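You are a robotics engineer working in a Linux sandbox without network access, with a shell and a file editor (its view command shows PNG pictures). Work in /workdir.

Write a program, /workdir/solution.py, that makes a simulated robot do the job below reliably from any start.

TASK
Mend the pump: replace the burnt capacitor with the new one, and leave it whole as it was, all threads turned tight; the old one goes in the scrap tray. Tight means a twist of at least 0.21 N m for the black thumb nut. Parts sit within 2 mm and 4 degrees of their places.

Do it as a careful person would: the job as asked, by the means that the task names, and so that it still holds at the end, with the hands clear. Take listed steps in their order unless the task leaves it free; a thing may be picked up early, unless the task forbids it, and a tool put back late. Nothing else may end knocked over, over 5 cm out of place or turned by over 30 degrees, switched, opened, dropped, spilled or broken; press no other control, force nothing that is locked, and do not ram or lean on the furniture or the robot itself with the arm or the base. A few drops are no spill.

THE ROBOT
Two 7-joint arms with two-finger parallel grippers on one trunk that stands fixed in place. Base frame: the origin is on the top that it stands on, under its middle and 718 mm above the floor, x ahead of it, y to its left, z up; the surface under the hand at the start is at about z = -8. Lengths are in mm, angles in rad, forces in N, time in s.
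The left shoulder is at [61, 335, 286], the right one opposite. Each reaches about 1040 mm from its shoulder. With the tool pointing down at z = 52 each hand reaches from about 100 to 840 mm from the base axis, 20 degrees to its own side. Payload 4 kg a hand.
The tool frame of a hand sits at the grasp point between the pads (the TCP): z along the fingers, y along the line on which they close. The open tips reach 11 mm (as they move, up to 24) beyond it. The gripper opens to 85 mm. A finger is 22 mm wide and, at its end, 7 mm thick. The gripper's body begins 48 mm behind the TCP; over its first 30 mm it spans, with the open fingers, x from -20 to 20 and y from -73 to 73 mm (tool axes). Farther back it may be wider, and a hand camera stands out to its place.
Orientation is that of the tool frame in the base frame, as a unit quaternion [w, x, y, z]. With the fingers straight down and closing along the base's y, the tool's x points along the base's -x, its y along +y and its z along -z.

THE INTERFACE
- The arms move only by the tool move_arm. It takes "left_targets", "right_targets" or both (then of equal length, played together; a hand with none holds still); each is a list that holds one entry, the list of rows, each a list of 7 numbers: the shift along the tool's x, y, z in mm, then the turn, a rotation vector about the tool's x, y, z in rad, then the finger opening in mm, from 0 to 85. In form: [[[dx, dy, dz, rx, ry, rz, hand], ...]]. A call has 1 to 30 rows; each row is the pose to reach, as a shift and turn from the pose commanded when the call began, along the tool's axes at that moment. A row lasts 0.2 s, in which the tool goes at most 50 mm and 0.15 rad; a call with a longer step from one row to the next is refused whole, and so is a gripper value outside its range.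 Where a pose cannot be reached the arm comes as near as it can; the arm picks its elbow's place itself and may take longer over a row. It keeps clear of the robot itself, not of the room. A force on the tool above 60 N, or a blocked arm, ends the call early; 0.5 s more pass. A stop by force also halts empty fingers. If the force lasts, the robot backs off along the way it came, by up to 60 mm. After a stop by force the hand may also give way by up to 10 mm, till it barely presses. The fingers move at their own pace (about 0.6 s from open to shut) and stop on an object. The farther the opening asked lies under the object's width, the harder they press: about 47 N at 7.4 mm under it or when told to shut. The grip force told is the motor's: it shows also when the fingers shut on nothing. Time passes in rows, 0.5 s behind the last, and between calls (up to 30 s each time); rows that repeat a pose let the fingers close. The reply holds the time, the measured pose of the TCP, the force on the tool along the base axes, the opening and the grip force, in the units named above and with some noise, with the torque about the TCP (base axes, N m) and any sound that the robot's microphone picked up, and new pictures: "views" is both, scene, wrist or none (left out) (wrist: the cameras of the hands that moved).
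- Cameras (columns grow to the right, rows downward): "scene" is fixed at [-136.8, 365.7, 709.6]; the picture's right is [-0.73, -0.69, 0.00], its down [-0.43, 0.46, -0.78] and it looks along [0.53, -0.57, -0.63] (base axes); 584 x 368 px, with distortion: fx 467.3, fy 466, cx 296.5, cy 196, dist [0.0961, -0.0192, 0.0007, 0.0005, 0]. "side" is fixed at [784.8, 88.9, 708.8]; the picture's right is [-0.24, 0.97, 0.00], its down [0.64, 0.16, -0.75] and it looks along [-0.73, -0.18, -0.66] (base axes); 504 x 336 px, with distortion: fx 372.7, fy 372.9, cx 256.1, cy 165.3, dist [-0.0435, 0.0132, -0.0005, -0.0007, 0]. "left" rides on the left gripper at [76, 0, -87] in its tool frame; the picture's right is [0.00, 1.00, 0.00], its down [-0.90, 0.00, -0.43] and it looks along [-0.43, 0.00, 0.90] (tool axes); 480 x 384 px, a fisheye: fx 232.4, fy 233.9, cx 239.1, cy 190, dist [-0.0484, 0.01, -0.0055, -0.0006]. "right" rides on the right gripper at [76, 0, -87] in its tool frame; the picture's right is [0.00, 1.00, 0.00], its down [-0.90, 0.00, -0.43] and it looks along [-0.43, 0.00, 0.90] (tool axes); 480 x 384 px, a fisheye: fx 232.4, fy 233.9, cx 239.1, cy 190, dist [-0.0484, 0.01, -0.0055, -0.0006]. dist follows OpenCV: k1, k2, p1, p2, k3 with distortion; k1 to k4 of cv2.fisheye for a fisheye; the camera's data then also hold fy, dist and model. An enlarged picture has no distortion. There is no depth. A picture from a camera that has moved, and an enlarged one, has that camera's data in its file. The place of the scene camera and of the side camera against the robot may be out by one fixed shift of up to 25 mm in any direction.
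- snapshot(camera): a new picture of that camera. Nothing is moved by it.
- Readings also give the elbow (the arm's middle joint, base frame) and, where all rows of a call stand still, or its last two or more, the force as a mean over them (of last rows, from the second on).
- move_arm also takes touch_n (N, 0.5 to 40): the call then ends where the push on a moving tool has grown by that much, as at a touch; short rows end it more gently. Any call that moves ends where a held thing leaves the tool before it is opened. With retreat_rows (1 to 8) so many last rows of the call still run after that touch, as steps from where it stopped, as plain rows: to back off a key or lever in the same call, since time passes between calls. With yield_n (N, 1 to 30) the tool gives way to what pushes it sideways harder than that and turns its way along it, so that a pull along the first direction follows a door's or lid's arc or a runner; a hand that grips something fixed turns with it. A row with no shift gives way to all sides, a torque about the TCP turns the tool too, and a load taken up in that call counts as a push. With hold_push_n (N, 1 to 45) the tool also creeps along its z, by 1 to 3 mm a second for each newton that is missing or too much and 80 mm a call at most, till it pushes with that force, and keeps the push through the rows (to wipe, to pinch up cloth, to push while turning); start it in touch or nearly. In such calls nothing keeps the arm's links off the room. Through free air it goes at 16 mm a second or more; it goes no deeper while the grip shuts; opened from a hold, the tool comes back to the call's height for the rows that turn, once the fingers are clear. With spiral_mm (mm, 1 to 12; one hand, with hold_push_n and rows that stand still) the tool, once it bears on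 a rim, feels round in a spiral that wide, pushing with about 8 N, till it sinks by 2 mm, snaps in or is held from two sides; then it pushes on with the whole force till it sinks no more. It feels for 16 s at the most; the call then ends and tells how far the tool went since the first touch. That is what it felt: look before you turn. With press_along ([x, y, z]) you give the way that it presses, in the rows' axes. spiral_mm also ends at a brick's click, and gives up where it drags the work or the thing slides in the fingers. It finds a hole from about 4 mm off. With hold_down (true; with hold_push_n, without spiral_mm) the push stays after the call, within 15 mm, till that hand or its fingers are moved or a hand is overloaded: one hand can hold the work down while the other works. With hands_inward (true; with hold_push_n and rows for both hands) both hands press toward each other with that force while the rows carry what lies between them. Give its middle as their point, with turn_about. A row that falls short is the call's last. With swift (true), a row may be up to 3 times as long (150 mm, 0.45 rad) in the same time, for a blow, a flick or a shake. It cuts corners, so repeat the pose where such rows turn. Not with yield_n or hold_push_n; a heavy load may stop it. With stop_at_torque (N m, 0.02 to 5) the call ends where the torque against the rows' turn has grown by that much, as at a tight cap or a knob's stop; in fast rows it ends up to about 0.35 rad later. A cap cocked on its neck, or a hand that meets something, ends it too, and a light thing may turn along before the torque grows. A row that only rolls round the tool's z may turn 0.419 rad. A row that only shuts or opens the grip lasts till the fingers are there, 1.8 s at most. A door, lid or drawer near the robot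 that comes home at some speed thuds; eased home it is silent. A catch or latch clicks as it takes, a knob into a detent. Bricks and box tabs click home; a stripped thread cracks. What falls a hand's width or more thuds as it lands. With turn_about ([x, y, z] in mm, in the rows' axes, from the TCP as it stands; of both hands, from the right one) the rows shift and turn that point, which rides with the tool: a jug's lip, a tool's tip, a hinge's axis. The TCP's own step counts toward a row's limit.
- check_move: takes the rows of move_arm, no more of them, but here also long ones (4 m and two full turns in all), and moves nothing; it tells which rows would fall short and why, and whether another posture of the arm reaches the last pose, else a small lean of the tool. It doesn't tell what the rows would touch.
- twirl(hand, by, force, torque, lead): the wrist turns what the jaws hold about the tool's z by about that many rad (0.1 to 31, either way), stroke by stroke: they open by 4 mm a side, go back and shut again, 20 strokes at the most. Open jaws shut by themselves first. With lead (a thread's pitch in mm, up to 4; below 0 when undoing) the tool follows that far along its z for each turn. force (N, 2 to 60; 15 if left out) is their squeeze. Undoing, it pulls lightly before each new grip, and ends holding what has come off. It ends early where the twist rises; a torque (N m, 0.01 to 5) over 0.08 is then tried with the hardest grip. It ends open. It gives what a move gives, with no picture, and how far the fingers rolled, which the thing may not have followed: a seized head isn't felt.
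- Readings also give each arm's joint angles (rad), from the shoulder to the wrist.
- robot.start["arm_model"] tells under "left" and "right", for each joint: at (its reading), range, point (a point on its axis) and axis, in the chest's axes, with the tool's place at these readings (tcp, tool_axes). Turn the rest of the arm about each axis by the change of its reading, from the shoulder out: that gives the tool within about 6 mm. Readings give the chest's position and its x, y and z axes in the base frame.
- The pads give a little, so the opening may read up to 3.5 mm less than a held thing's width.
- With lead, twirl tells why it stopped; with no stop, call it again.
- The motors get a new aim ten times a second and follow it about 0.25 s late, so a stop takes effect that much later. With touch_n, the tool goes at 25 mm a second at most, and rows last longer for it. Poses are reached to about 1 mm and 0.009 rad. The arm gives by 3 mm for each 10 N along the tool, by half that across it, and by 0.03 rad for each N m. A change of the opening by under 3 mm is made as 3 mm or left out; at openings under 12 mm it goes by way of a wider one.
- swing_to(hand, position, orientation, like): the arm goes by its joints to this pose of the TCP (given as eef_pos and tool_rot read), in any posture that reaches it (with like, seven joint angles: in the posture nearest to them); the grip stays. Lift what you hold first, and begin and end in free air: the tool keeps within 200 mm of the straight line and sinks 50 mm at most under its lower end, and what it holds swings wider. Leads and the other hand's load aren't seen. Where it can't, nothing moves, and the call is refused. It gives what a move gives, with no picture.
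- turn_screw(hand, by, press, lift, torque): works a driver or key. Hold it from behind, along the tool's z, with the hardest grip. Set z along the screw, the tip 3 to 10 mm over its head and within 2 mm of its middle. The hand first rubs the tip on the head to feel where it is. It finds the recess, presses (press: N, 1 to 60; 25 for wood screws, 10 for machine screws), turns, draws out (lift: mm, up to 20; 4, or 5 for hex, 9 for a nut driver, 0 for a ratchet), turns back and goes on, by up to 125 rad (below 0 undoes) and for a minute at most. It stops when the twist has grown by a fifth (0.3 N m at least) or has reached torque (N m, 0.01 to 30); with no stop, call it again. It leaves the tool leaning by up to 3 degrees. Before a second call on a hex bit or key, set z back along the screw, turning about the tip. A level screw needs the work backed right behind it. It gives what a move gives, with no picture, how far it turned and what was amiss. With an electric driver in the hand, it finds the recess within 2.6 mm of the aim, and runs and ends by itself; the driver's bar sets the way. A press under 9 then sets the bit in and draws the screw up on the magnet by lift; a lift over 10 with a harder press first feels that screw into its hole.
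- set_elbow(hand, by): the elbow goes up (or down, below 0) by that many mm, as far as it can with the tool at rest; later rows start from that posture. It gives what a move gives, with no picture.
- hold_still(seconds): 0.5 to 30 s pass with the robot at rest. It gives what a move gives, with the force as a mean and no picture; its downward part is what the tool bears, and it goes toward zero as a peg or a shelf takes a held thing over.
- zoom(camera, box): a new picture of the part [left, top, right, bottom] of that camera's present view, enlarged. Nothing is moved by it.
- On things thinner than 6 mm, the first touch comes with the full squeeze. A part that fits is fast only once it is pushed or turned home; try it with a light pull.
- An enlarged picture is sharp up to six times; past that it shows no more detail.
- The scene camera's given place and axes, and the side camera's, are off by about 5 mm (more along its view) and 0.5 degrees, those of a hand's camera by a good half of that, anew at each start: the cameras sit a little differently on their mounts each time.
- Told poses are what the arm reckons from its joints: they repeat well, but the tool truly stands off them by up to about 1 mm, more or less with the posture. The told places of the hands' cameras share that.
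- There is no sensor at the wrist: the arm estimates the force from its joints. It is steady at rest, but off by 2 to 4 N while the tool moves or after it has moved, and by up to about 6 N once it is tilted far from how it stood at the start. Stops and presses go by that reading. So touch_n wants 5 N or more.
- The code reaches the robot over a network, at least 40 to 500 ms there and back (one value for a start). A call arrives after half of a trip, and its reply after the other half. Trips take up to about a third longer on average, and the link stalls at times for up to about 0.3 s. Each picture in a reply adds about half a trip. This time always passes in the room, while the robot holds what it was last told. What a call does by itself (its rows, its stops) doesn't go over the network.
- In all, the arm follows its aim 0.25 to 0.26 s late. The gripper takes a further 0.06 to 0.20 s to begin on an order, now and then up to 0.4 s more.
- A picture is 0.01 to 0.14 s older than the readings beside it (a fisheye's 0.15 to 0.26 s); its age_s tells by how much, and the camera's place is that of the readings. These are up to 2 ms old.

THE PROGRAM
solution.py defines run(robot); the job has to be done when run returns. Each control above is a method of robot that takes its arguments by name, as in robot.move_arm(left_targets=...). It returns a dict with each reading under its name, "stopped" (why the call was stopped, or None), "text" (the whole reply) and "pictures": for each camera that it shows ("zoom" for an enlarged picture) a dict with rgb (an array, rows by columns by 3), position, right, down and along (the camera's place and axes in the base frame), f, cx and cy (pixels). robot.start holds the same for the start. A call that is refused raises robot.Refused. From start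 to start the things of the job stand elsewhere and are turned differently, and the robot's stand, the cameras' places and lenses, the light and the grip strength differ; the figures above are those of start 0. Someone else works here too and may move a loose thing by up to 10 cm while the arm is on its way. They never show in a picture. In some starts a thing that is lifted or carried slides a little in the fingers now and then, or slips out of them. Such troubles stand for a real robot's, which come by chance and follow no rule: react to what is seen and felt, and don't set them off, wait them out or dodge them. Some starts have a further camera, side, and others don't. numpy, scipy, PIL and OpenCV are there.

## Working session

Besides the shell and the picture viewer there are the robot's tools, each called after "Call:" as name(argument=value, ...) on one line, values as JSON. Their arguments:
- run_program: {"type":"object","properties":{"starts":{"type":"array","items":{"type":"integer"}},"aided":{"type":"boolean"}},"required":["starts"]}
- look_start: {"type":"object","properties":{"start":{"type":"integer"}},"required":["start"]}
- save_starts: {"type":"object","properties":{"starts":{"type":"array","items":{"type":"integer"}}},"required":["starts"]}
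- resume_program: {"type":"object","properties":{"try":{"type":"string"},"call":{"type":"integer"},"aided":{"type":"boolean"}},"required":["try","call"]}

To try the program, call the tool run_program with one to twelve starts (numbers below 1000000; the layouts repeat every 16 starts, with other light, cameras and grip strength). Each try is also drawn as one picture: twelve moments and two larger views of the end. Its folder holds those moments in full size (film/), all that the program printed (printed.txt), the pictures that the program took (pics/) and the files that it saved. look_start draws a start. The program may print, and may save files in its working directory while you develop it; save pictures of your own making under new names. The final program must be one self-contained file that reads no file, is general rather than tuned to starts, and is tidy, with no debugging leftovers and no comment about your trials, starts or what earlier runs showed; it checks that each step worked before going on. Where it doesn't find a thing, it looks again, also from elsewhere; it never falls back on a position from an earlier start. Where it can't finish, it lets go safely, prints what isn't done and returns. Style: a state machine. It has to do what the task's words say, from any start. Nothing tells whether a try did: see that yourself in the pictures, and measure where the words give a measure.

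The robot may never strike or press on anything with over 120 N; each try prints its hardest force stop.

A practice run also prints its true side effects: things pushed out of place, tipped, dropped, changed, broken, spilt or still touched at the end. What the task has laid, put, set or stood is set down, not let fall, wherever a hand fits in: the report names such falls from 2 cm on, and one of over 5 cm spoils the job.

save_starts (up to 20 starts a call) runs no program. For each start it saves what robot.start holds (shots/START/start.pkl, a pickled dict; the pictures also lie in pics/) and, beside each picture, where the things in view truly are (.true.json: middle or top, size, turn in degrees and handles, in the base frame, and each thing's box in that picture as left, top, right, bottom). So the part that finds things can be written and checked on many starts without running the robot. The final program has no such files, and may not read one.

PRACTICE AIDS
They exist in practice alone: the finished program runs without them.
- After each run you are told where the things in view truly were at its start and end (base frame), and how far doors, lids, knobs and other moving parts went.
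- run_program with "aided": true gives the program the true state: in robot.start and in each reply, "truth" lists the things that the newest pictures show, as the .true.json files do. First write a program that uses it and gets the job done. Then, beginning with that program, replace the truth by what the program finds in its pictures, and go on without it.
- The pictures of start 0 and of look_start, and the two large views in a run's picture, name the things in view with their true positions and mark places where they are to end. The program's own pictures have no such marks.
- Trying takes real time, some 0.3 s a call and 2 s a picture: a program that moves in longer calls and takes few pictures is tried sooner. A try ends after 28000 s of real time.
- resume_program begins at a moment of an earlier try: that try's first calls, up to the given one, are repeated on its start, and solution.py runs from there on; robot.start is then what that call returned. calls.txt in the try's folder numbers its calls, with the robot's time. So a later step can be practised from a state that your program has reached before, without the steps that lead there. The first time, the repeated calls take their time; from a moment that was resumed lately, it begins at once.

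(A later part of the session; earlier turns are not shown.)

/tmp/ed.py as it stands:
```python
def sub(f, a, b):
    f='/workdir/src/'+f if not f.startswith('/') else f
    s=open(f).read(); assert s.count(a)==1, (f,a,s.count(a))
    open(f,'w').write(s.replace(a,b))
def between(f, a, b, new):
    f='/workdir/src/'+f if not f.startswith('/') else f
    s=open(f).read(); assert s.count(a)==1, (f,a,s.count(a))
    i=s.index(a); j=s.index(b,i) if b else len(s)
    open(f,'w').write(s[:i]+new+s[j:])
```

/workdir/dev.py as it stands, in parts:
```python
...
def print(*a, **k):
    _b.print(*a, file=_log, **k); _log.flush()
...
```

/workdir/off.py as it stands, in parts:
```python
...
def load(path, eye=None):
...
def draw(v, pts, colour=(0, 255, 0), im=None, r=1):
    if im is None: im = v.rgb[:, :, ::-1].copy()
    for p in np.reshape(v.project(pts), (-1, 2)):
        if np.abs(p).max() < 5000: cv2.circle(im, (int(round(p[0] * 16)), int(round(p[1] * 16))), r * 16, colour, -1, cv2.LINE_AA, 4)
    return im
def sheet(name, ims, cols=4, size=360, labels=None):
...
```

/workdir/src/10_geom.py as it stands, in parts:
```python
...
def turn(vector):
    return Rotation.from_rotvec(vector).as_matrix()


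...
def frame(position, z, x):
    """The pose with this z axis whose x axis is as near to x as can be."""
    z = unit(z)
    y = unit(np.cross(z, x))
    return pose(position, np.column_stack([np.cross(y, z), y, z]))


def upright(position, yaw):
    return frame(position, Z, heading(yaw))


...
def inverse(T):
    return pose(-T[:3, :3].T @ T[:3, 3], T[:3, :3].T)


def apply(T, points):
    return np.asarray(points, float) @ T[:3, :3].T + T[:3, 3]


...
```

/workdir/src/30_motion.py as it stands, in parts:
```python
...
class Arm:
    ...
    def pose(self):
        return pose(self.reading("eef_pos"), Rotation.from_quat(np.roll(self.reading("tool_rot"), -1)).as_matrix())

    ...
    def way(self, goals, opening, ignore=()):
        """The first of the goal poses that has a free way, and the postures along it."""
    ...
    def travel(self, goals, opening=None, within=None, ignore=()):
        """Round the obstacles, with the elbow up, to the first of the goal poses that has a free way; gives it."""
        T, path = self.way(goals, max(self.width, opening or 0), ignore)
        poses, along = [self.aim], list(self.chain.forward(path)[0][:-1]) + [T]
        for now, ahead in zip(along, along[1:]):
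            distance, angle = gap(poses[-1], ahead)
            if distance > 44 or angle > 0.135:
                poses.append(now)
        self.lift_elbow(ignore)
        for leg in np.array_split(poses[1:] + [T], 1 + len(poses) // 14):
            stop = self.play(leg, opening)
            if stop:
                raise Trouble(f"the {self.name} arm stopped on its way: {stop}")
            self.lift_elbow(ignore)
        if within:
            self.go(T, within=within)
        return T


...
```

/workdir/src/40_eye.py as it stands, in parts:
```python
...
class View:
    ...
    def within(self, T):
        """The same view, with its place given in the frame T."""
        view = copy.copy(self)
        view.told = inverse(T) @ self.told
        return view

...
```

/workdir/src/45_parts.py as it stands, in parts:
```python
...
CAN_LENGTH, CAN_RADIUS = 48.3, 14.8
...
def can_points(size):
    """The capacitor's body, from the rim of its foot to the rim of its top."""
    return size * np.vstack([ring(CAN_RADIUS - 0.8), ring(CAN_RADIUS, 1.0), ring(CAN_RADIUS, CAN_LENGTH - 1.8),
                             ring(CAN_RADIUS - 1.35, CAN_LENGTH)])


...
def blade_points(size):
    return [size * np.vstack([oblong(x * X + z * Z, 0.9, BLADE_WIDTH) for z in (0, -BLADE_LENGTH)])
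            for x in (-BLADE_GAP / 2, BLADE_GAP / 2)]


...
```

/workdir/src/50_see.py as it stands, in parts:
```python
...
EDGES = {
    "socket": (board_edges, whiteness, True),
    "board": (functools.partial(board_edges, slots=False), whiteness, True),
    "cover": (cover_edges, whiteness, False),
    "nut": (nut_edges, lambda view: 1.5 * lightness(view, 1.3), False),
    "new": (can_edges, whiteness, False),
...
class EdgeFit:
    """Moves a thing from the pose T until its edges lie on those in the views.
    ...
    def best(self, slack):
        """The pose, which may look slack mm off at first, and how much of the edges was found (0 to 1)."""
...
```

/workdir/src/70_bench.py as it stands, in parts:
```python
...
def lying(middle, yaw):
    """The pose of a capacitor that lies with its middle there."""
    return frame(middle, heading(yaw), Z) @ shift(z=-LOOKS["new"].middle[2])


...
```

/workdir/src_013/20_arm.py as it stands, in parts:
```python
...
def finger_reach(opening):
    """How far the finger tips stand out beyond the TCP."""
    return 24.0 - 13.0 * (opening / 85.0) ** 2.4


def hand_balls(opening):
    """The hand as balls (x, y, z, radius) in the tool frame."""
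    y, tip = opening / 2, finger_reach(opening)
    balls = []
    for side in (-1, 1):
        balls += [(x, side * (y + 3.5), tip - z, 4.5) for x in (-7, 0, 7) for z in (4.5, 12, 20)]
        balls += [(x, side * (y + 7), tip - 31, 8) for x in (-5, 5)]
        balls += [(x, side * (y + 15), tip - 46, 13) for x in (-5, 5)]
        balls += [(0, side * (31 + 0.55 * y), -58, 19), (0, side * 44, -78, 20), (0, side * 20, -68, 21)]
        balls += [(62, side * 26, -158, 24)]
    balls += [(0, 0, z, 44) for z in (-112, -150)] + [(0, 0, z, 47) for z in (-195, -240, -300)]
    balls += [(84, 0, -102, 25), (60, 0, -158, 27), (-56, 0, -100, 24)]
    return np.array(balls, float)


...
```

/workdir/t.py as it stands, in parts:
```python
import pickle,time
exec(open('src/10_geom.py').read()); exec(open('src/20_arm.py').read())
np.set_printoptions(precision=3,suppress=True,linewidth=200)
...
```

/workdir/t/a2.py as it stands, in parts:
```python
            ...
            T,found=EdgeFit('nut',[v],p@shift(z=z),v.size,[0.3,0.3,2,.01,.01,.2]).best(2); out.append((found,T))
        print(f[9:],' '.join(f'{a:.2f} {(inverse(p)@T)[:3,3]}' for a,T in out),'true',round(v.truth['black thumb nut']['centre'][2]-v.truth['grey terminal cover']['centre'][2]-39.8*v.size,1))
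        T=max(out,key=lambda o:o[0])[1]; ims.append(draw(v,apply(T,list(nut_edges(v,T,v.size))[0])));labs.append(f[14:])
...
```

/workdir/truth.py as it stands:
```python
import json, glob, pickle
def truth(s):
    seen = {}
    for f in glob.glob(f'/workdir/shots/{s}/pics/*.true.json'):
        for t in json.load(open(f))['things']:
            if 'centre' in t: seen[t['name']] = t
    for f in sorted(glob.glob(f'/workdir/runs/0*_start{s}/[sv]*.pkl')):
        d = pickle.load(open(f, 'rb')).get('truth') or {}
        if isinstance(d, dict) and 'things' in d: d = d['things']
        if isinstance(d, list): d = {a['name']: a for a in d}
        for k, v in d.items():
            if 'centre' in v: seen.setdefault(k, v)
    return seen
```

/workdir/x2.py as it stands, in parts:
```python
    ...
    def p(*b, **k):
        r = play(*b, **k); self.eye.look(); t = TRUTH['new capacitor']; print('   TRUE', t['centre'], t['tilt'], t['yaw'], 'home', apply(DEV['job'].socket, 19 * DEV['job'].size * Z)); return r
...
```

View /workdir/view/s28.png

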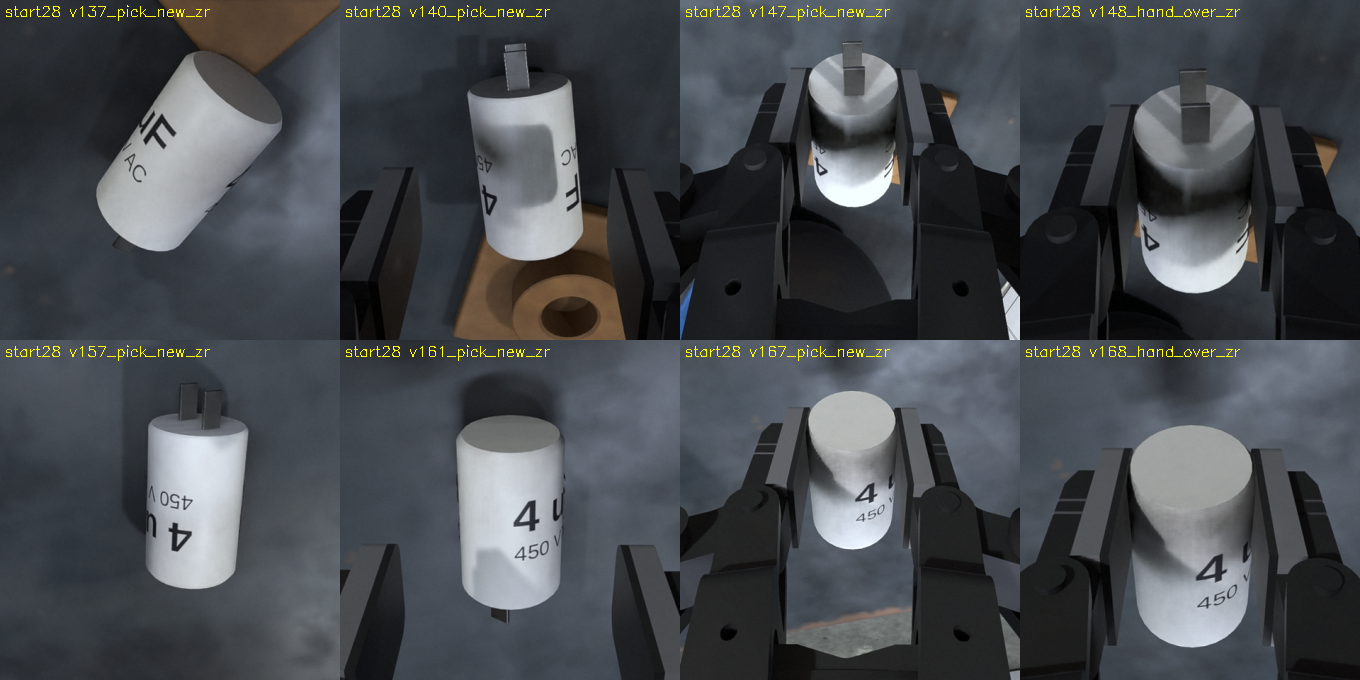

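```bash
cd /workdir && cat > t/c28.py <<'E'
import sys; sys.path.insert(0,'/workdir')
from off import *
ims=[]
for f in sorted(glob.glob('runs/015_start28/v1[3-6]*.pkl')):
    v=load(f); t=v.truth['new capacitor']
    T=v.tool@v.grasp if v.holds=='new' else v.places['new']
    print(f.split('/')[-1],t['centre'],t['tilt'],t['yaw'],'est',apply(T,19*v.size*Z),T[:3,2], v.width)
    if 'pick_new' in f: ims.append(draw(v,apply(T,np.vstack([can_points(v.size),*blade_points(v.size)]))))
sheet('a',ims,3,400)
E
python3 t/c28.py; grep -E "#1(3[3-9]|4[0-9]|5[0-9]|6[0-7]) " runs/015_start28/log.txt | sed -E 's/ q=\[[^]]*\]//' | cut -c1-170
```

```text
v131_check_tray_zl.pkl [155.0, 151.0, 17.0] 79 155.0 est [154.51 151.13   9.8 ] [-0.43  0.9   0.  ] 85.1
v132_check_tray_zl.pkl [155.0, 151.0, 17.0] 79 155.0 est [154.51 151.13   9.8 ] [-0.43  0.9   0.  ] 85.1
v137_pick_new_zr.pkl [155.0, 151.0, 17.0] 79 155.0 est [154.51 151.13   9.8 ] [-0.43  0.9   0.  ] 84.7
v140_pick_new_zr.pkl [159.0, 153.0, 17.0] 79 119.0 est [155.85 151.31  18.36] [ 0.45 -0.87  0.18] 43.1
v147_pick_new_zr.pkl [161.0, 151.0, 72.0] 100 -40.0 est [160.32 153.19  78.13] [ 0.47 -0.86  0.18] 28.8
v148_hand_over_zr.pkl [161.0, 151.0, 72.0] 100 -40.0 est [160.32 153.19  78.13] [ 0.47 -0.86  0.18] 28.8
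v149_recover_zr.pkl [161.0, 151.0, 72.0] 100 -40.0 est [160.32 153.19  78.13] [ 0.47 -0.86  0.18] 28.8
v157_pick_new_zr.pkl [50.0, 160.0, 14.0] 90 88.0 est [ 50.93 152.79  28.53] [ 1. -0.  0.] 85.1
v161_pick_new_zr.pkl [50.0, 160.0, 14.0] 90 88.0 est [ 60.98 159.32  13.74] [-1.    0.04  0.02] 43.6
v167_pick_new_zr.pkl [49.0, 160.0, 65.0] 81 102.0 est [ 60.94 160.19  73.38] [-1.    0.04  0.03] 28.4
v168_hand_over_zr.pkl [49.0, 160.0, 66.0] 81 102.0 est [ 59.35 160.03  66.57] [-0.99  0.04 -0.13] 28.4
v169_recover_zr.pkl [49.0, 160.0, 66.0] 81 102.0 est [ 59.35 160.03  66.57] [-0.99  0.04 -0.13] 28.4
  #133 move_arm left n=14  t=362.5 p=[455.6, 98.8, 418.7] F=[-2.5, 0.4, -2.0] M=[-0.18, -0.14, -0.05] w=85.1/0.0 
  #134 move_arm left n=13  t=365.7 p=[386.4, 559.1, 420.5] F=[-0.1, -0.1, -3.0] M=[0.07, -0.03, -0.04] w=85.1/0.1 
  #135 move_arm right n=13  t=369.1 p=[462.1, -106.8, 298.4] F=[-1.3, 0.1, 0.3] M=[0.03, -0.19, -0.03] w=84.7/0.0 
  #136 move_arm right n=13  t=373.0 p=[140.4, 161.9, 63.1] F=[-0.6, 1.6, 0.7] M=[-0.26, 0.0, 0.15] w=84.7/0.0 
  #138 move_arm right n=11  t=378.2 p=[147.3, 159.1, 60.8] F=[-0.6, 1.7, -0.4] M=[-0.16, -0.19, -0.05] w=43.1/0.1 
  #139 move_arm right n=11  t=381.0 p=[153.4, 157.5, 73.4] F=[-0.6, 1.0, -0.2] M=[-0.07, -0.07, 0.14] w=43.1/0.1 
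  #141 move_arm right n=1  t=382.5 p=[157.4, 159.5, 57.6] F=[0.0, -0.2, 1.3] M=[0.1, -0.2, 0.01] w=43.1/0.2 
  #142 move_arm right n=1  t=383.3 p=[157.4, 159.3, 57.4] F=[-0.7, 0.5, 0.6] M=[0.0, -0.29, 0.05] w=43.1/0.1 
  #143 move_arm right n=2  t=384.4 p=[156.6, 159.7, 73.6] F=[1.2, 1.3, -0.3] M=[-0.14, 0.19, 0.07] w=43.1/0.0 
  #144 move_arm right n=10 {'touch_n': 10.0} t=387.0 p=[157.8, 159.1, 28.5] F=[-1.9, 0.5, 0.2] M=[-0.36, -0.13, 0.0] w=43.1/0.0 
  #145 move_arm right n=1  t=388.2 p=[157.9, 159.2, 28.7] F=[-0.9, 0.8, 1.8] M=[-0.39, -0.03, 0.03] w=29.3/47.1 
  #146 move_arm right n=4  t=389.7 p=[157.9, 158.7, 89.1] F=[-1.1, 1.6, -1.2] M=[-0.18, -0.19, -0.07] w=28.8/46.9 
== hand_over #147 t=389.7 main=left size=0.983 table=0.3 cpu=20
== recover #148 t=389.7 main=left size=0.983 table=0.3 cpu=20
  #150 swing_to right n=0  t=395.2 p=[158.1, 158.7, 104.8] F=[-0.5, 1.2, -0.3] M=[-0.18, -0.15, 0.0] w=28.8/47.5 
  #151 move_arm right n=9  t=397.6 p=[47.7, 153.7, 71.7] F=[-1.3, 0.8, -0.1] M=[-0.06, -0.24, -0.01] w=28.8/46.7 
  #152 move_arm right n=6 {'touch_n': 10.0} t=399.4 p=[47.0, 153.2, 41.6] F=[0.2, 0.6, 0.2] M=[-0.12, 0.05, -0.01] w=28.8/47.1 
  #153 move_arm right n=27 {'touch_n': 7.0} t=401.1 p=[47.0, 153.3, 40.4] F=[0.0, 0.4, 0.7] M=[-0.07, 0.01, 0.05] w=28.8/47.4 stopped in row 6 (right hand): the force on 
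  #154 move_arm right n=1  t=402.1 p=[46.9, 153.3, 40.4] F=[0.1, 0.4, 0.5] M=[-0.09, 0.03, 0.03] w=41.1/0.1 
  #155 move_arm right n=2  t=403.8 p=[46.9, 153.7, 90.0] F=[0.7, 0.2, 1.4] M=[-0.03, 0.06, 0.04] w=41.1/0.1 
== pick_new #155 t=403.8 main=left size=0.983 table=0.3 cpu=21
  #156 move_arm right n=2  t=405.6 p=[69.4, 152.9, 98.0] F=[-0.7, 0.2, -0.5] M=[-0.11, -0.15, -0.13] w=85.1/0.1 
  #158 move_arm right n=10  t=410.4 p=[182.1, 26.1, 319.0] F=[-0.2, 2.7, 0.5] M=[-0.39, 0.05, -0.22] w=43.6/0.1 
  #159 move_arm right n=9  t=413.6 p=[191.4, -5.3, 351.2] F=[-0.1, -0.8, 0.2] M=[-0.03, 0.07, 0.01] w=43.6/0.0 
  #160 move_arm right n=9  t=416.0 p=[67.0, 159.1, 85.4] F=[-1.3, 1.2, 0.2] M=[-0.06, -0.21, -0.03] w=43.6/0.0 
  #162 move_arm right n=1  t=417.4 p=[67.9, 159.3, 71.8] F=[-0.1, 0.6, 0.8] M=[0.04, 0.13, 0.13] w=43.6/0.0 
  #163 move_arm right n=1  t=418.2 p=[67.8, 159.5, 72.0] F=[-0.1, 0.6, 0.8] M=[0.03, 0.12, 0.13] w=43.6/0.1 
  #164 move_arm right n=10 {'touch_n': 10.0} t=420.8 p=[68.6, 159.1, 26.4] F=[-1.1, 1.4, 0.1] M=[-0.21, -0.29, 0.03] w=43.6/0.0 
  #165 move_arm right n=1  t=422.0 p=[68.1, 159.0, 26.8] F=[-1.0, -0.3, 1.4] M=[0.01, -0.2, -0.03] w=28.4/46.7 
  #166 move_arm right n=4  t=424.1 p=[67.8, 159.7, 85.2] F=[-0.6, 1.1, -1.2] M=[-0.15, -0.07, 0.09] w=28.4/47.0 
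== hand_over #167 t=424.1 main=left size=0.983 table=0.3 cpu=24
```

View /workdir/view/a.png

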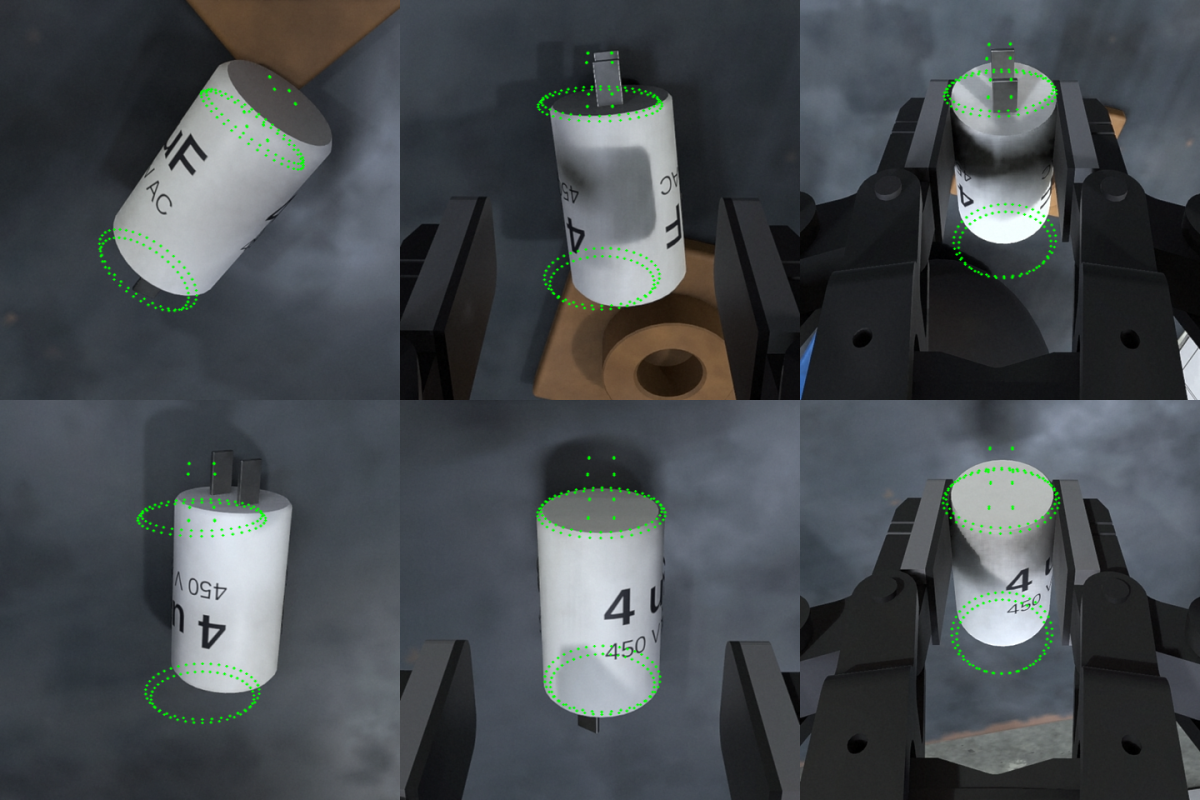

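```bash
cd /workdir && cat fake2.py; ls runs/015_start28/*.pk | tail -n 22 | head -n 10; grep "#166 " runs/015_start28/log.txt | cut -c1-200
```

```text
exec(open('/workdir/fake.py').read().split('def make(')[0].replace('G = Job.measure', 'G = Job.measure'))
EXTRA = {4: dict(tray=(120, 631, 60), block=(30, 198, 0), leaflet=(-150, 400, 95)), 8: dict(tray=(11, 210, 100), block=(40, -195, 0), leaflet=(-210, 50, 90)), 14: dict(block=(236, 27, 0))}
AXIS = {1: -159, 7: -90}
Fake.hold_still = lambda s, **k: s.reply()
_tw = Fake.twirl
def tw(s, hand, by, **o):
    r = _tw(s, hand, by); r['text'] = 'come off, torque asked for'; return r
Fake.twirl = tw
def make(st, end=1):
    r = Fake(st); job = r.job = Job(r); t = _t.truth(st); rig = job.rig
    p = t['blue water pump']; job.size = s = p['size'][0] / 223; rig.table = z = p['foot_top_z'][0]
    job.note_pump(upright([*t['black thumb nut']['centre'][:2], z + 183 * s], math.radians(p['yaw'])))
    job.footprints += list(apply(job.places['pump'], oblong(-10 * X, 220, 108))[:, :2])
    for n, m in (('tray', 'scrap tray'), ('block', 'spares block'), ('leaflet', 'water pump leaflet')):
        x, y, yaw = (*t[m]['centre'][:2], t[m]['yaw']) if m in t else EXTRA[st][n]
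        T = upright([x, y, z], math.radians(yaw))
        if n == 'leaflet': T = T @ shift(y=-94) @ spin(-LEAFLET_LEAN * X); job.footprints += list(apply(T, oblong(0 * X, 0.9 * LEAFLET_WIDTH, 0))[:, :2])
        else: job.footprints += list(apply(T, ring(40, n=8))[:, :2])
        job.note(n, T)
    k = t['new capacitor']; job.footprints.append(k['centre'][:2])
    yaw = AXIS.get(st % 16, k['yaw'] + 90)
    job.note('new', frame([*k['centre'][:2], z + 14.8 * s], end * heading(math.radians(yaw)), Z) @ shift(z=-20 * s))
    take = job.take
    def take2(arm, name, width, *a): r.thing[arm.name] = width; take(arm, name, width, *a)
    job.take = take2
    return r, job
Eye.zoom = Eye.look = lambda s, *a, **k: s.first
runs/015_start28/job098_pull_old.pk
runs/015_start28/job120_scrap_old.pk
runs/015_start28/job128_check_tray.pk
runs/015_start28/job132_pick_new.pk
runs/015_start28/job147_hand_over.pk
runs/015_start28/job148_recover.pk
runs/015_start28/job155_pick_new.pk
runs/015_start28/job167_hand_over.pk
runs/015_start28/job168_recover.pk
runs/015_start28/job169_recover.pk
  #166 move_arm right n=4  t=424.1 p=[67.8, 159.7, 85.2] q=[1.6, 0.68, 0.08, 1.66, -0.06, 0.81, -1.54] F=[-0.6, 1.1, -1.2] M=[-0.15, -0.07, 0.09] w=28.4/47.0 
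```

```bash
cd /workdir && cat fake.py | head -n 60; cat > t/r28.py <<'E'
import sys; sys.path.insert(0,'/workdir')
from fake2 import *
d=pickle.load(open('runs/015_start28/job169_recover.pk','rb'))
print(d['arms'][1][2], d['table'], d['size'])
g=d['arms'][1][2]; load=d['arms'][1][4]
rest=lying(CAN_RADIUS*d['size']*Z,0)@inverse(frame((0,0,0),Z,-g[2,:3]))@inverse(g)
print(rest); print((apply(rest,load[:,:3])[:,2]-load[:,3]).min()); h=hand_balls(42); print((apply(rest,h[:,:3])[:,2]-h[:,3]).min())
E
python3 t/r28.py
```

```text
# kinematic stand-in for the robot, for dry runs of the planning
import sys; sys.path.insert(0,'/workdir')
from off import *
import truth as _t, time
G = Job.measure.__globals__
def layout(st):
    t = {}
    for s in (st + 48, st + 32, st + 16, st):
        t.update({k: v for k, v in _t.truth(s).items() if 'centre' in v})
    for f in glob.glob(f'runs/*_start{st}/*.pkl'):
        if 's2' in f or 's3' in f or 'survey' in f:
            for k, v in pickle.load(open(f, 'rb')).get('truth', {}).items(): t.setdefault(k, v)
    return t
class Fake:
    class Refused(Exception): pass
    def __init__(s, st):
        s.start = pickle.load(open(f'shots/{st}/start.pkl', 'rb')); S = s.start
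        chest = pose(S['chest position'], np.array(S['chest axes']).T)
        s.c = {h: Chain(S['arm_model'][h], chest) for h in HANDS}
        s.q = {h: np.array(S[h + '_joint angles']) for h in HANDS}; s.w = {h: 85.0 for h in HANDS}; s.f = {h: 0 for h in HANDS}
        s.aim = {h: s.c[h].forward(s.q[h])[0][0] for h in HANDS}; s.thing = {h: 0 for h in HANDS}; s.t = 0; s.job = None; s.worst = (1e9,); s.state = ''
    def reply(s, stop=None, text=''):
        r = dict(stopped=stop, text=text, clock=s.t)
        for h in HANDS:
            T = s.c[h].forward(s.q[h])[0][0]
            r.update({h + '_eef_pos': T[:3, 3], h + '_tool_rot': np.roll(Rotation.from_matrix(T[:3, :3]).as_quat(), 1), h + '_joint angles': s.q[h].copy(), h + '_grip_width': s.w[h], h + '_finger_force': s.f[h],
                      h + '_wrist_force': np.zeros(3), h + '_moment': np.zeros(3)})
        return r
    def step(s, h, T1):
        c = s.c[h]; q = s.q[h]
        for _ in range(4):
            T, p, ax = c.forward(q); T = T[0]
            miss = np.r_[(T1[:3, 3] - T[:3, 3]) / 1000, turn_vector(T1[:3, :3] @ T[:3, :3].T)]
            if np.abs(miss).max() < 2e-5: break
            J = np.c_[np.cross(ax[0], T[:3, 3] - p[0]) / 1000, ax[0]].T; W = np.ones(7)
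            for _ in range(2):
                dq = W * (J.T @ np.linalg.solve((J * W) @ J.T + 1e-6 * np.eye(6), miss))
                over = (q + dq > c.range[:, 1]) | (q + dq < c.range[:, 0])
                if not over.any(): break
                W[over] = 1e-6
            q = np.clip(q + dq, *c.range.T)
        s.q[h] = q
        return gap(c.forward(q)[0][0], T1)
    def move_arm(s, left_targets=None, right_targets=None, **o):
        h = 'left' if left_targets else 'right'; rows = np.array((left_targets or right_targets)[0]); A = s.aim[h]
        assert len(rows) <= 30
        Ts = [A] + [nudged(A, r) for r in rows]
        for a, b in zip(Ts, Ts[1:]):
            d, an = gap(a, b)
            if d > 50 or an > 0.15: raise s.Refused(f'step {d} {an}')
        stop = None
        if 'touch_n' in o and gap(Ts[0], Ts[1])[0] < 1.6 and len(Ts) > 6: Ts = Ts[:-4]; stop = 'as was asked'
        for T in Ts[1:]:
            d, an = s.step(h, T); s.t += 0.2
            if d > 3 or an > 0.03: s.aim[h] = s.c[h].forward(s.q[h])[0][0]; return s.reply(None, 'out of reach')
        s.aim[h] = Ts[-1]; s.t += 0.6
        s.w[h] = max(rows[-1, 6], s.thing[h]); s.f[h] = 40 if rows[-1, 6] < s.thing[h] else 0
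        if not s.f[h]: s.thing[h] = 0
        return s.reply(stop)
    def set_elbow(s, hand, by):
[[-0.12  0.   -0.99  9.72]
 [ 0.   -1.   -0.   -0.13]
 [-0.99 -0.    0.12 16.51]
 [ 0.    0.    0.    1.  ]] 0.28959821394440155 0.9829906638112769
[[ -0.99  -0.     0.12 -15.34]
 [ -0.     1.     0.     0.18]
 [ -0.12  -0.    -0.99  32.11]
 [  0.     0.     0.     1.  ]]
5.5067062021407764e-14
9.767282362570231
```

```bash
cd /workdir && cat > t/lay.py <<'E'
import sys; sys.path.insert(0,'/workdir')
from off import *
for st in range(16):
    t={}
    for s in (st,st+16,st+32):
        for r in sorted(glob.glob(f'runs/01[3-5]_start{s}')):
            for f in sorted(glob.glob(r+'/v*survey*.pkl')):
                for k,v in pickle.load(open(f,'rb'))['truth'].items(): t.setdefault(k,v)
    if 'new capacitor' not in t: print(st,'none'); continue
    n=t['new capacitor']; b=t.get('spares block',{'centre':[0,0,0],'yaw':0}); p=t['blue water pump']
    P=upright(p['centre'],math.radians(p['yaw']))
    print(st,'tilt',n['tilt'],'z',n['centre'][2],'rel block',np.subtract(n['centre'],b['centre']),'can in pump',apply(inverse(P),n['centre'])[:2].round(),'block',apply(inverse(P),b['centre'])[:2].round(), [k for k in t if k not in ('new capacitor','spares block','blue water pump','grey terminal cover','black thumb nut','scrap tray','water pump leaflet')])
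E
python3 t/lay.py; for r in runs/01[45]_start*; do grep -A60 "== pick_new" $r/log.txt | grep -E "fit new 1|blades" | head -n 7 | awk '{printf "%s ", ($1=="fit"?$5:"b"$2)}'; echo $r; done
```

```text
0 tilt 90 z 6.0 rel block [ 32. -54.   4.] can in pump [-135.   22.] block [-195.    4.] ['ball bearing']
1 tilt 90 z 9.0 rel block [ 14. -80.   4.] can in pump [-127.   10.] block [-208.    5.] ['work cloth']
2 tilt 90 z 11.0 rel block [-52.  57.   4.] can in pump [-248.  -10.] block [-188.   38.] []
3 tilt 78 z 11.0 rel block [19. 56.  7.] can in pump [-255.   98.] block [-196.   93.] []
4 tilt 90 z 6.0 rel block [16. 66.  6.] can in pump [-349.   84.] block [-417.   79.] []
5 tilt 90 z 6.0 rel block [ 32. -56.   5.] can in pump [-113.  212.] block [-177.  203.] ['ball bearing']
6 tilt 90 z 8.0 rel block [ 96. -39.   5.] can in pump [-172.  186.] block [-185.   83.] []
7 tilt 80 z 11.0 rel block [35. 58.  7.] can in pump [-245.  -57.] block [-183.  -83.] ['work cloth', 'ball bearing', 'part wound stator']
8 tilt 90 z 14.0 rel block [-50. 105.   5.] can in pump [-111.  134.] block [-213.   79.] []
9 tilt 80 z 12.0 rel block [ 60. -11.   7.] can in pump [-217.   67.] block [-220.    6.] ['ball bearing', 'part wound stator', 'work cloth']
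10 tilt 90 z 13.0 rel block [51.  3.  4.] can in pump [-197.  -31.] block [-178.  -79.] []
11 tilt 90 z 13.0 rel block [ 60. -23.   4.] can in pump [ 54. 250.] block [ -9. 259.] ['ball bearing']
12 tilt 79 z 17.0 rel block [-47.  50.   7.] can in pump [-226.  -50.] block [-176.   -3.] ['work cloth', 'ball bearing', 'part wound stator']
13 tilt 90 z 13.0 rel block [ 5. 73.  4.] can in pump [-242. -117.] block [-171.  -96.] []
14 tilt 90 z 12.0 rel block [105. 146.   5.] can in pump [-302.  206.] block [-190.   65.] ['work cloth', 'red side cutters', 'ball bearing']
15 tilt 90 z 13.0 rel block [ 61. -44.   4.] can in pump [-207.   20.] block [-262.  -32.] []
runs/014_start8
0.48 b0.10 0.92 b0.15 0.30 0.31 b0.29 runs/015_start28
0.71 b0.22 0.83 b0.73 0.81 0.61 b0.70 runs/015_start29
0.63 b0.12 0.81 b0.65 0.81 0.62 b0.72 runs/015_start30
0.89 b0.08 0.94 b0.77 0.83 0.68 b0.64 runs/015_start31
0.89 b0.05 0.92 b0.78 0.91 0.71 0.88 runs/015_start32
0.87 b0.10 0.94 b0.57 0.85 0.80 0.90 runs/015_start33
0.90 b0.33 0.82 b0.19 0.70 0.64 b0.72 runs/015_start34
0.67 b0.15 0.95 b0.27 0.80 0.61 b0.70 runs/015_start35
runs/015_start36
0.74 b0.16 0.86 b0.66 0.81 0.61 b0.67 runs/015_start37
0.68 b0.15 0.78 b0.66 0.84 0.62 0.94 runs/015_start38
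0.89 b0.21 0.73 b0.18 0.85 0.64 0.88 runs/015_start40grep: runs/014_start8/log.txt: No such file or directory
```

```bash
cd /workdir && cat > /tmp/p1.py <<'E'
from ed import *
between('10_geom.py','def hand_balls(opening):','    balls += [(0, 0, z, 44)','''def hand_balls(openings):
    """The hand, at one opening or at several at once, as balls (x, y, z, radius) in the tool frame."""
    balls = []
    for side in (-1, 1):
        for opening in np.unique(np.round(openings)):
            y, tip = opening / 2, finger_reach(opening)
            balls += [(x, side * (y + 3.5), tip - z, 4.5) for x in (-7, 0, 7) for z in (4.5, 12, 20)]
            balls += [(x, side * (y + 7), tip - 31, 8) for x in (-5, 5)]
            balls += [(x, side * (y + 15), tip - 46, 13) for x in (-5, 5)]
            balls += [(0, side * (31 + 0.55 * y), -58, 19)]
        balls += [(0, side * 44, -78, 20), (0, side * 20, -68, 21), (62, side * 26, -158, 24)]
''')
sub('10_geom.py','(opening / 85.0) ** 2.4','(abs(opening) / 85.0) ** 2.4') if False else None
sub('30_motion.py','self.way(goals, max(self.width, opening or 0), ignore)','self.way(goals, (self.width, opening or self.width), ignore)')
E
grep -n "def hand_balls" src/*.py; sed -i "s/between('10_geom.py'/between('20_arm.py'/" /tmp/p1.py; PYTHONPATH=. python3 /tmp/p1.py; grep -h -o "w=-[0-9.]*" runs/015*/log.txt | sort | uniq -c
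```

```text
src/20_arm.py:13:def hand_balls(opening):
```

```bash
cd /workdir && cat > t/g1.py <<'E'
# in-hand fits from a perturbed grasp
import sys; sys.path.insert(0,'/workdir')
from off import *
import time
rng=np.random.default_rng(0)
def regrasp(name,v,grasp,size):
    roll = {"nut": 0.2, "cover": 0.02}.get(name, 0.05 * abs(grasp[0, 2]) + 1e-4)
    f=lambda g,k: EdgeFit(name,[v],g,size,[3*k,1.5,3*k,0.04,0.12*k,roll],np.eye(4)).best(7)
    a=f(grasp,1); b=f(grasp,2.2); c=f(b[0],0.7)
    return a,b,c
fs=[f for p in sys.argv[1:] for f in sorted(glob.glob(p))]
ims=[]
for f in fs:
    v=load(f)
    if not v.holds: continue
    w=v.within(v.tool); r=regrasp(v.holds,w,v.grasp,v.size); best=max(r,key=lambda x:x[1])[0]
    d=lambda A,B: '%4.1f/%2.0f'%(np.linalg.norm((A-B)[:3,3]),np.degrees(np.arccos(min(1,A[:3,2]@B[:3,2]))))
    out=[' '.join('%.2f'%x[1] for x in r), d(best,v.grasp),'|']
    for k in range(3):
        g=pose([rng.uniform(-6,6),0,-rng.uniform(0,8)],turn(rng.choice([-1,1])*rng.uniform(.15,.4)*Y))@best
        out+=['%.2f %s'%(x[1],d(x[0],best)) for x in regrasp(v.holds,w,g,v.size)[::2]]+['|']
    print(f[14:-7],*out,flush=True)
    pts,_=EDGES[v.holds][0](w,best,v.size); ims.append(draw(w,apply(best,pts)))
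sheet('a',ims,4,300)
E
ls runs/015_start29/v*.pkl | sed 's/.*\///; s/.pkl//' | tr '\n' ' '; time OMP_NUM_THREADS=1 python3 t/g1.py 'runs/015_start28/v1[46]7*.pkl' 'runs/015_start2[89]/v07[89]*unscrew*.pkl'
```

```text
v003_survey_fr v006_survey_fr v008_survey_fr v010_survey_fr v012_survey_fl v015_survey_fl v017_survey_fl v019_survey_fl v022_survey_zl v029_measure_zr v031_measure_zr v033_measure_zr v036_measure_zr v038_measure_zr v040_measure_zr v042_measure_zr v044_measure_zr v051_measure_zl v053_measure_zl v055_measure_zl v057_measure_zl v059_measure_zl v061_measure_zl v063_measure_zl v065_measure_zl v069_unscrew_zl v070_unscrew_zl v080_unscrew_zl v089_take_cover_zl v106_pull_old_zl v126_scrap_old_zl v135_check_tray_zl v136_check_tray_zl v143_pick_new_zr v146_pick_new_zr v153_pick_new_zr v154_hand_over_zr v157_hand_over_zr v161_hand_over_zl v170_check_blades_zr v172_check_blades_zr v173_check_blades_zl v176_plug_in_zl v178_plug_in_zl v235_recover_zl v241_check_blades_zr v243_check_blades_zr v244_check_blades_zl v247_plug_in_zl v250_plug_in_zl v312_recover_zl v318_check_blades_zr v320_check_blades_zr v321_check_blades_zl v326_plug_in_zl v329_plug_in_zl v388_recover_zl v394_check_blades_zr v396_check_blades_zr v397_check_blades_zl v403_plug_in_zl v405_plug_in_zl v465_recover_zl v471_check_blades_zr v473_check_blades_zr v474_check_blades_zl v478_plug_in_zl v480_plug_in_zl v540_recover_zl v549_check_blades_zr v551_check_blades_zr v552_check_blades_zl v556_plug_in_zl v558_plug_in_zl v602_take_cover_zl v612_fit_cover_zl v614_fit_cover_zl v625_fit_cover_zl v627_take_nut_zl v636_start_nut_zl v638_start_nut_zl v655_tighten_zl v656_tighten_zl 28/v147_pick_new 0.31 0.66 0.66  2.1/20 | 0.66  0.1/ 0 0.66  0.0/ 0 | 0.30  4.4/17 0.66  0.0/ 0 | 0.51  9.0/ 7 0.66  0.0/ 0 |
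28/v167_pick_new 0.63 0.68 0.67  4.8/ 9 | 0.58  1.6/ 1 0.67  0.1/ 0 | 0.67  0.2/ 0 0.67  0.2/ 0 | 0.65  0.3/ 0 0.67  0.1/ 0 |
28/v079_unscrew 0.64 0.65 0.65  1.2/ 2 | 0.61  0.9/ 1 0.66  0.1/ 0 | 0.49  2.3/ 2 0.70  0.2/ 0 | 0.60  1.1/ 1 0.69  0.2/ 0 |
real	0m33.578s
user	0m27.622s
sys	0m6.309s
```

```bash
cd /workdir && (OMP_NUM_THREADS=1 python3 t/g1.py 'runs/015_start3[0-5]/v*fit_cover*.pkl' 'runs/015_start3[0-5]/v*scrap_old*.pkl' > /tmp/o1 2>&1; cp view/a.png view/b.png ) & sleep 1; sed "s/sheet('a'/sheet('c'/" t/g1.py > t/g2.py; OMP_NUM_THREADS=1 python3 t/g2.py 'runs/015_start3[0124]/v*plug_in*.pkl' 'runs/015_start3[0124]/v*start_nut*.pkl' > /tmp/o2 2>&1; wait; cat /tmp/o1 /tmp/o2
```

```text
30/v203_fit_cover 0.07 0.07 0.06 14.0/10 | 0.06  5.9/ 9 0.05  5.3/ 7 | 0.06  6.0/15 0.05  5.8/15 | 0.07 13.1/14 0.06 10.7/ 9 |
30/v205_fit_cover 0.52 0.52 0.52  2.7/ 4 | 0.52  0.1/ 0 0.52  0.0/ 0 | 0.53  0.1/ 0 0.52  0.0/ 0 | 0.52  0.1/ 0 0.52  0.0/ 0 |
30/v228_fit_cover 0.05 0.08 0.07 17.0/13 | 0.06  9.1/ 6 0.06  7.6/ 4 | 0.06 15.3/11 0.06  9.2/ 5 | 0.06 12.4/11 0.06  7.2/ 5 |
30/v230_fit_cover 0.48 0.49 0.49  7.1/ 5 | 0.34 17.8/15 0.49  0.0/ 0 | 0.30 19.5/35 0.49  0.0/ 0 | 0.49  0.1/ 0 0.49  0.0/ 0 |
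31/v306_fit_cover 0.08 0.08 0.08 12.8/10 | 0.09  2.6/14 0.09  2.4/13 | 0.08  6.3/11 0.08  6.2/11 | 0.07 11.5/22 0.07 11.6/23 |
31/v308_fit_cover 0.72 0.72 0.73  1.1/ 0 | 0.72  0.1/ 0 0.73  0.0/ 0 | 0.72  0.1/ 0 0.73  0.0/ 0 | 0.72  0.0/ 0 0.73  0.0/ 0 |
32/v218_fit_cover 0.00 0.07 0.08 23.3/12 | 0.07  2.9/12 0.07  3.3/13 | 0.07  3.9/14 0.18 34.2/ 2 | 0.06  9.0/19 0.07  9.5/12 |
32/v220_fit_cover 0.77 0.72 0.71  0.2/ 0 | 0.71  0.0/ 0 0.71  0.0/ 0 | 0.41  9.3/ 4 0.71  0.0/ 0 | 0.71  0.0/ 0 0.71  0.0/ 0 |
34/v200_fit_cover 0.09 0.09 0.09 12.1/ 9 | 0.09  3.8/11 0.09  4.4/13 | 0.09  4.3/ 8 0.09  4.3/ 8 | 0.09  8.7/28 0.09  8.5/27 |
34/v202_fit_cover 0.69 0.68 0.69  1.7/ 0 | 0.68  0.1/ 0 0.69  0.0/ 0 | 0.68  0.2/ 0 0.69  0.0/ 0 | 0.68  0.1/ 0 0.69  0.0/ 0 |
35/v207_fit_cover 0.07 0.08 0.06 13.0/ 9 | 0.06  7.0/10 0.05  6.6/ 9 | 0.07 10.2/ 8 0.06  9.4/ 3 | 0.06 10.6/14 0.05 10.6/14 |
35/v209_fit_cover 0.48 0.48 0.48  1.2/ 0 | 0.47  0.3/ 0 0.48  0.1/ 0 | 0.46  0.5/ 0 0.48  0.0/ 0 | 0.48  0.0/ 0 0.48  0.0/ 0 |
30/v128_scrap_old 0.73 0.76 0.77  1.2/ 1 | 0.58  2.8/ 4 0.76  0.2/ 0 | 0.62  1.7/ 2 0.76  0.1/ 0 | 0.64  1.3/ 2 0.77  0.0/ 0 |
31/v123_scrap_old 0.60 0.63 0.64  2.6/ 1 | 0.55  3.8/ 5 0.64  0.1/ 0 | 0.59  1.1/ 1 0.64  0.2/ 0 | 0.59  1.7/ 0 0.64  0.1/ 0 |
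32/v119_scrap_old 0.66 0.71 0.71  2.7/ 1 | 0.64  2.3/ 2 0.71  0.1/ 0 | 0.68  0.6/ 1 0.72  0.3/ 0 | 0.67  1.1/ 1 0.72  0.1/ 0 |
33/v122_scrap_old 0.67 0.67 0.67  1.1/ 3 | 0.68  0.6/ 0 0.67  0.0/ 0 | 0.63  0.5/ 1 0.68  0.0/ 0 | 0.61  0.5/ 1 0.68  0.1/ 0 |
34/v125_scrap_old 0.73 0.73 0.73  1.9/ 1 | 0.67  1.5/ 0 0.72  0.1/ 0 | 0.67  0.8/ 1 0.73  0.1/ 0 | 0.64  1.8/ 0 0.73  0.2/ 0 |
35/v126_scrap_old 0.66 0.67 0.67  1.8/ 1 | 0.52  2.6/ 1 0.66  0.3/ 0 | 0.67  0.1/ 0 0.67  0.0/ 0 | 0.55  1.9/ 0 0.66  0.2/ 0 |
30/v179_plug_in 0.11 0.11 0.11  0.4/ 0 | 0.10  1.9/ 2 0.10  2.0/ 2 | 0.09  6.7/ 4 0.10  6.4/ 4 | 0.08 39.1/33 0.30 77.1/41 |
30/v181_plug_in 0.76 0.75 0.75  0.6/ 1 | 0.74  0.3/ 0 0.75  0.2/ 0 | 0.75  0.3/ 0 0.76  0.2/ 0 | 0.75  0.2/ 0 0.75  0.2/ 0 |
31/v182_plug_in 0.10 0.10 0.10  0.7/ 0 | 0.06  9.1/12 0.06  7.6/10 | 0.06 22.6/23 0.36 69.8/49 | 0.09  6.8/ 3 0.09  6.3/ 3 |
31/v184_plug_in 0.69 0.69 0.69  1.1/ 1 | 0.69  0.1/ 0 0.69  0.1/ 0 | 0.30 13.1/16 0.69  0.1/ 0 | 0.69  0.1/ 0 0.69  0.1/ 0 |
31/v258_plug_in 0.08 0.08 0.08  0.8/ 1 | 0.07  5.2/ 6 0.08  4.5/ 5 | 0.08  3.1/ 3 0.08  3.1/ 3 | 0.09  5.9/ 5 0.08  6.0/ 5 |
31/v260_plug_in 0.68 0.68 0.68  0.8/ 1 | 0.67  0.1/ 0 0.69  0.1/ 0 | 0.68  0.2/ 0 0.69  0.0/ 0 | 0.68  0.0/ 0 0.69  0.0/ 0 |
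32/v194_plug_in 0.09 0.09 0.09  0.3/ 0 | 0.07  3.7/ 3 0.06 40.0/35 | 0.08  3.5/ 2 0.08  3.5/ 2 | 0.00 21.9/22 0.08  5.5/ 2 |
32/v196_plug_in 0.67 0.67 0.67  0.7/ 1 | 0.65  0.2/ 0 0.68  0.0/ 0 | 0.38  9.4/19 0.67  0.0/ 0 | 0.65  0.3/ 0 0.68  0.0/ 0 |
34/v178_plug_in 0.11 0.11 0.11  0.7/ 1 | 0.07 33.2/33 0.28 70.0/48 | 0.05 10.6/13 0.19 58.9/54 | 0.10  1.2/10 0.11  2.2/ 9 |
34/v180_plug_in 0.62 0.62 0.62  1.0/ 0 | 0.26 35.3/28 0.62  0.1/ 0 | 0.51  1.0/ 1 0.62  0.0/ 0 | 0.55  0.8/ 0 0.62  0.0/ 0 |
30/v254_start_nut 0.09 0.14 0.15 23.4/16 | 0.15 10.6/ 4 0.18 14.7/ 7 | 0.17 14.9/ 8 0.25 35.4/43 | 0.14 13.5/20 0.18 20.5/18 |
30/v256_start_nut 0.69 0.67 0.66  1.6/ 1 | 0.64  0.6/ 1 0.67  0.1/ 0 | 0.63  1.0/ 0 0.69  0.1/ 0 | 0.66  0.2/ 0 0.68  0.3/ 0 |
31/v330_start_nut 0.20 0.21 0.21 25.3/16 | 0.21 12.2/19 0.23 14.1/19 | 0.22 11.8/19 0.21 12.1/19 | 0.23 12.4/19 0.23 14.4/19 |
31/v332_start_nut 0.75 0.75 0.75  1.1/ 1 | 0.73  0.7/ 0 0.75  0.1/ 0 | 0.74  0.5/ 0 0.75  0.1/ 0 | 0.71  1.1/ 1 0.75  0.1/ 0 |
32/v239_start_nut 0.18 0.19 0.16 17.7/ 7 | 0.22 19.2/16 0.17  3.3/10 | 0.24 17.4/20 0.74 40.4/58 | 0.23 20.7/19 0.25 23.8/21 |
32/v241_start_nut 0.60 0.61 0.62  1.2/ 1 | 0.61  1.1/ 1 0.61  0.1/ 0 | 0.57  0.1/ 0 0.60  0.1/ 0 | 0.57  0.7/ 1 0.61  0.1/ 0 |
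34/v224_start_nut 0.14 0.15 0.15  1.6/ 2 | 0.12 26.6/23 0.14 29.6/27 | 0.14  3.0/13 0.15  1.2/ 6 | 0.13 23.4/22 0.32 40.7/63 |
34/v226_start_nut 0.68 0.68 0.68  0.9/ 1 | 0.57  1.5/ 1 0.68  0.1/ 0 | 0.67  0.2/ 0 0.67  0.0/ 0 | 0.58  1.4/ 1 0.68  0.1/ 0 |
```

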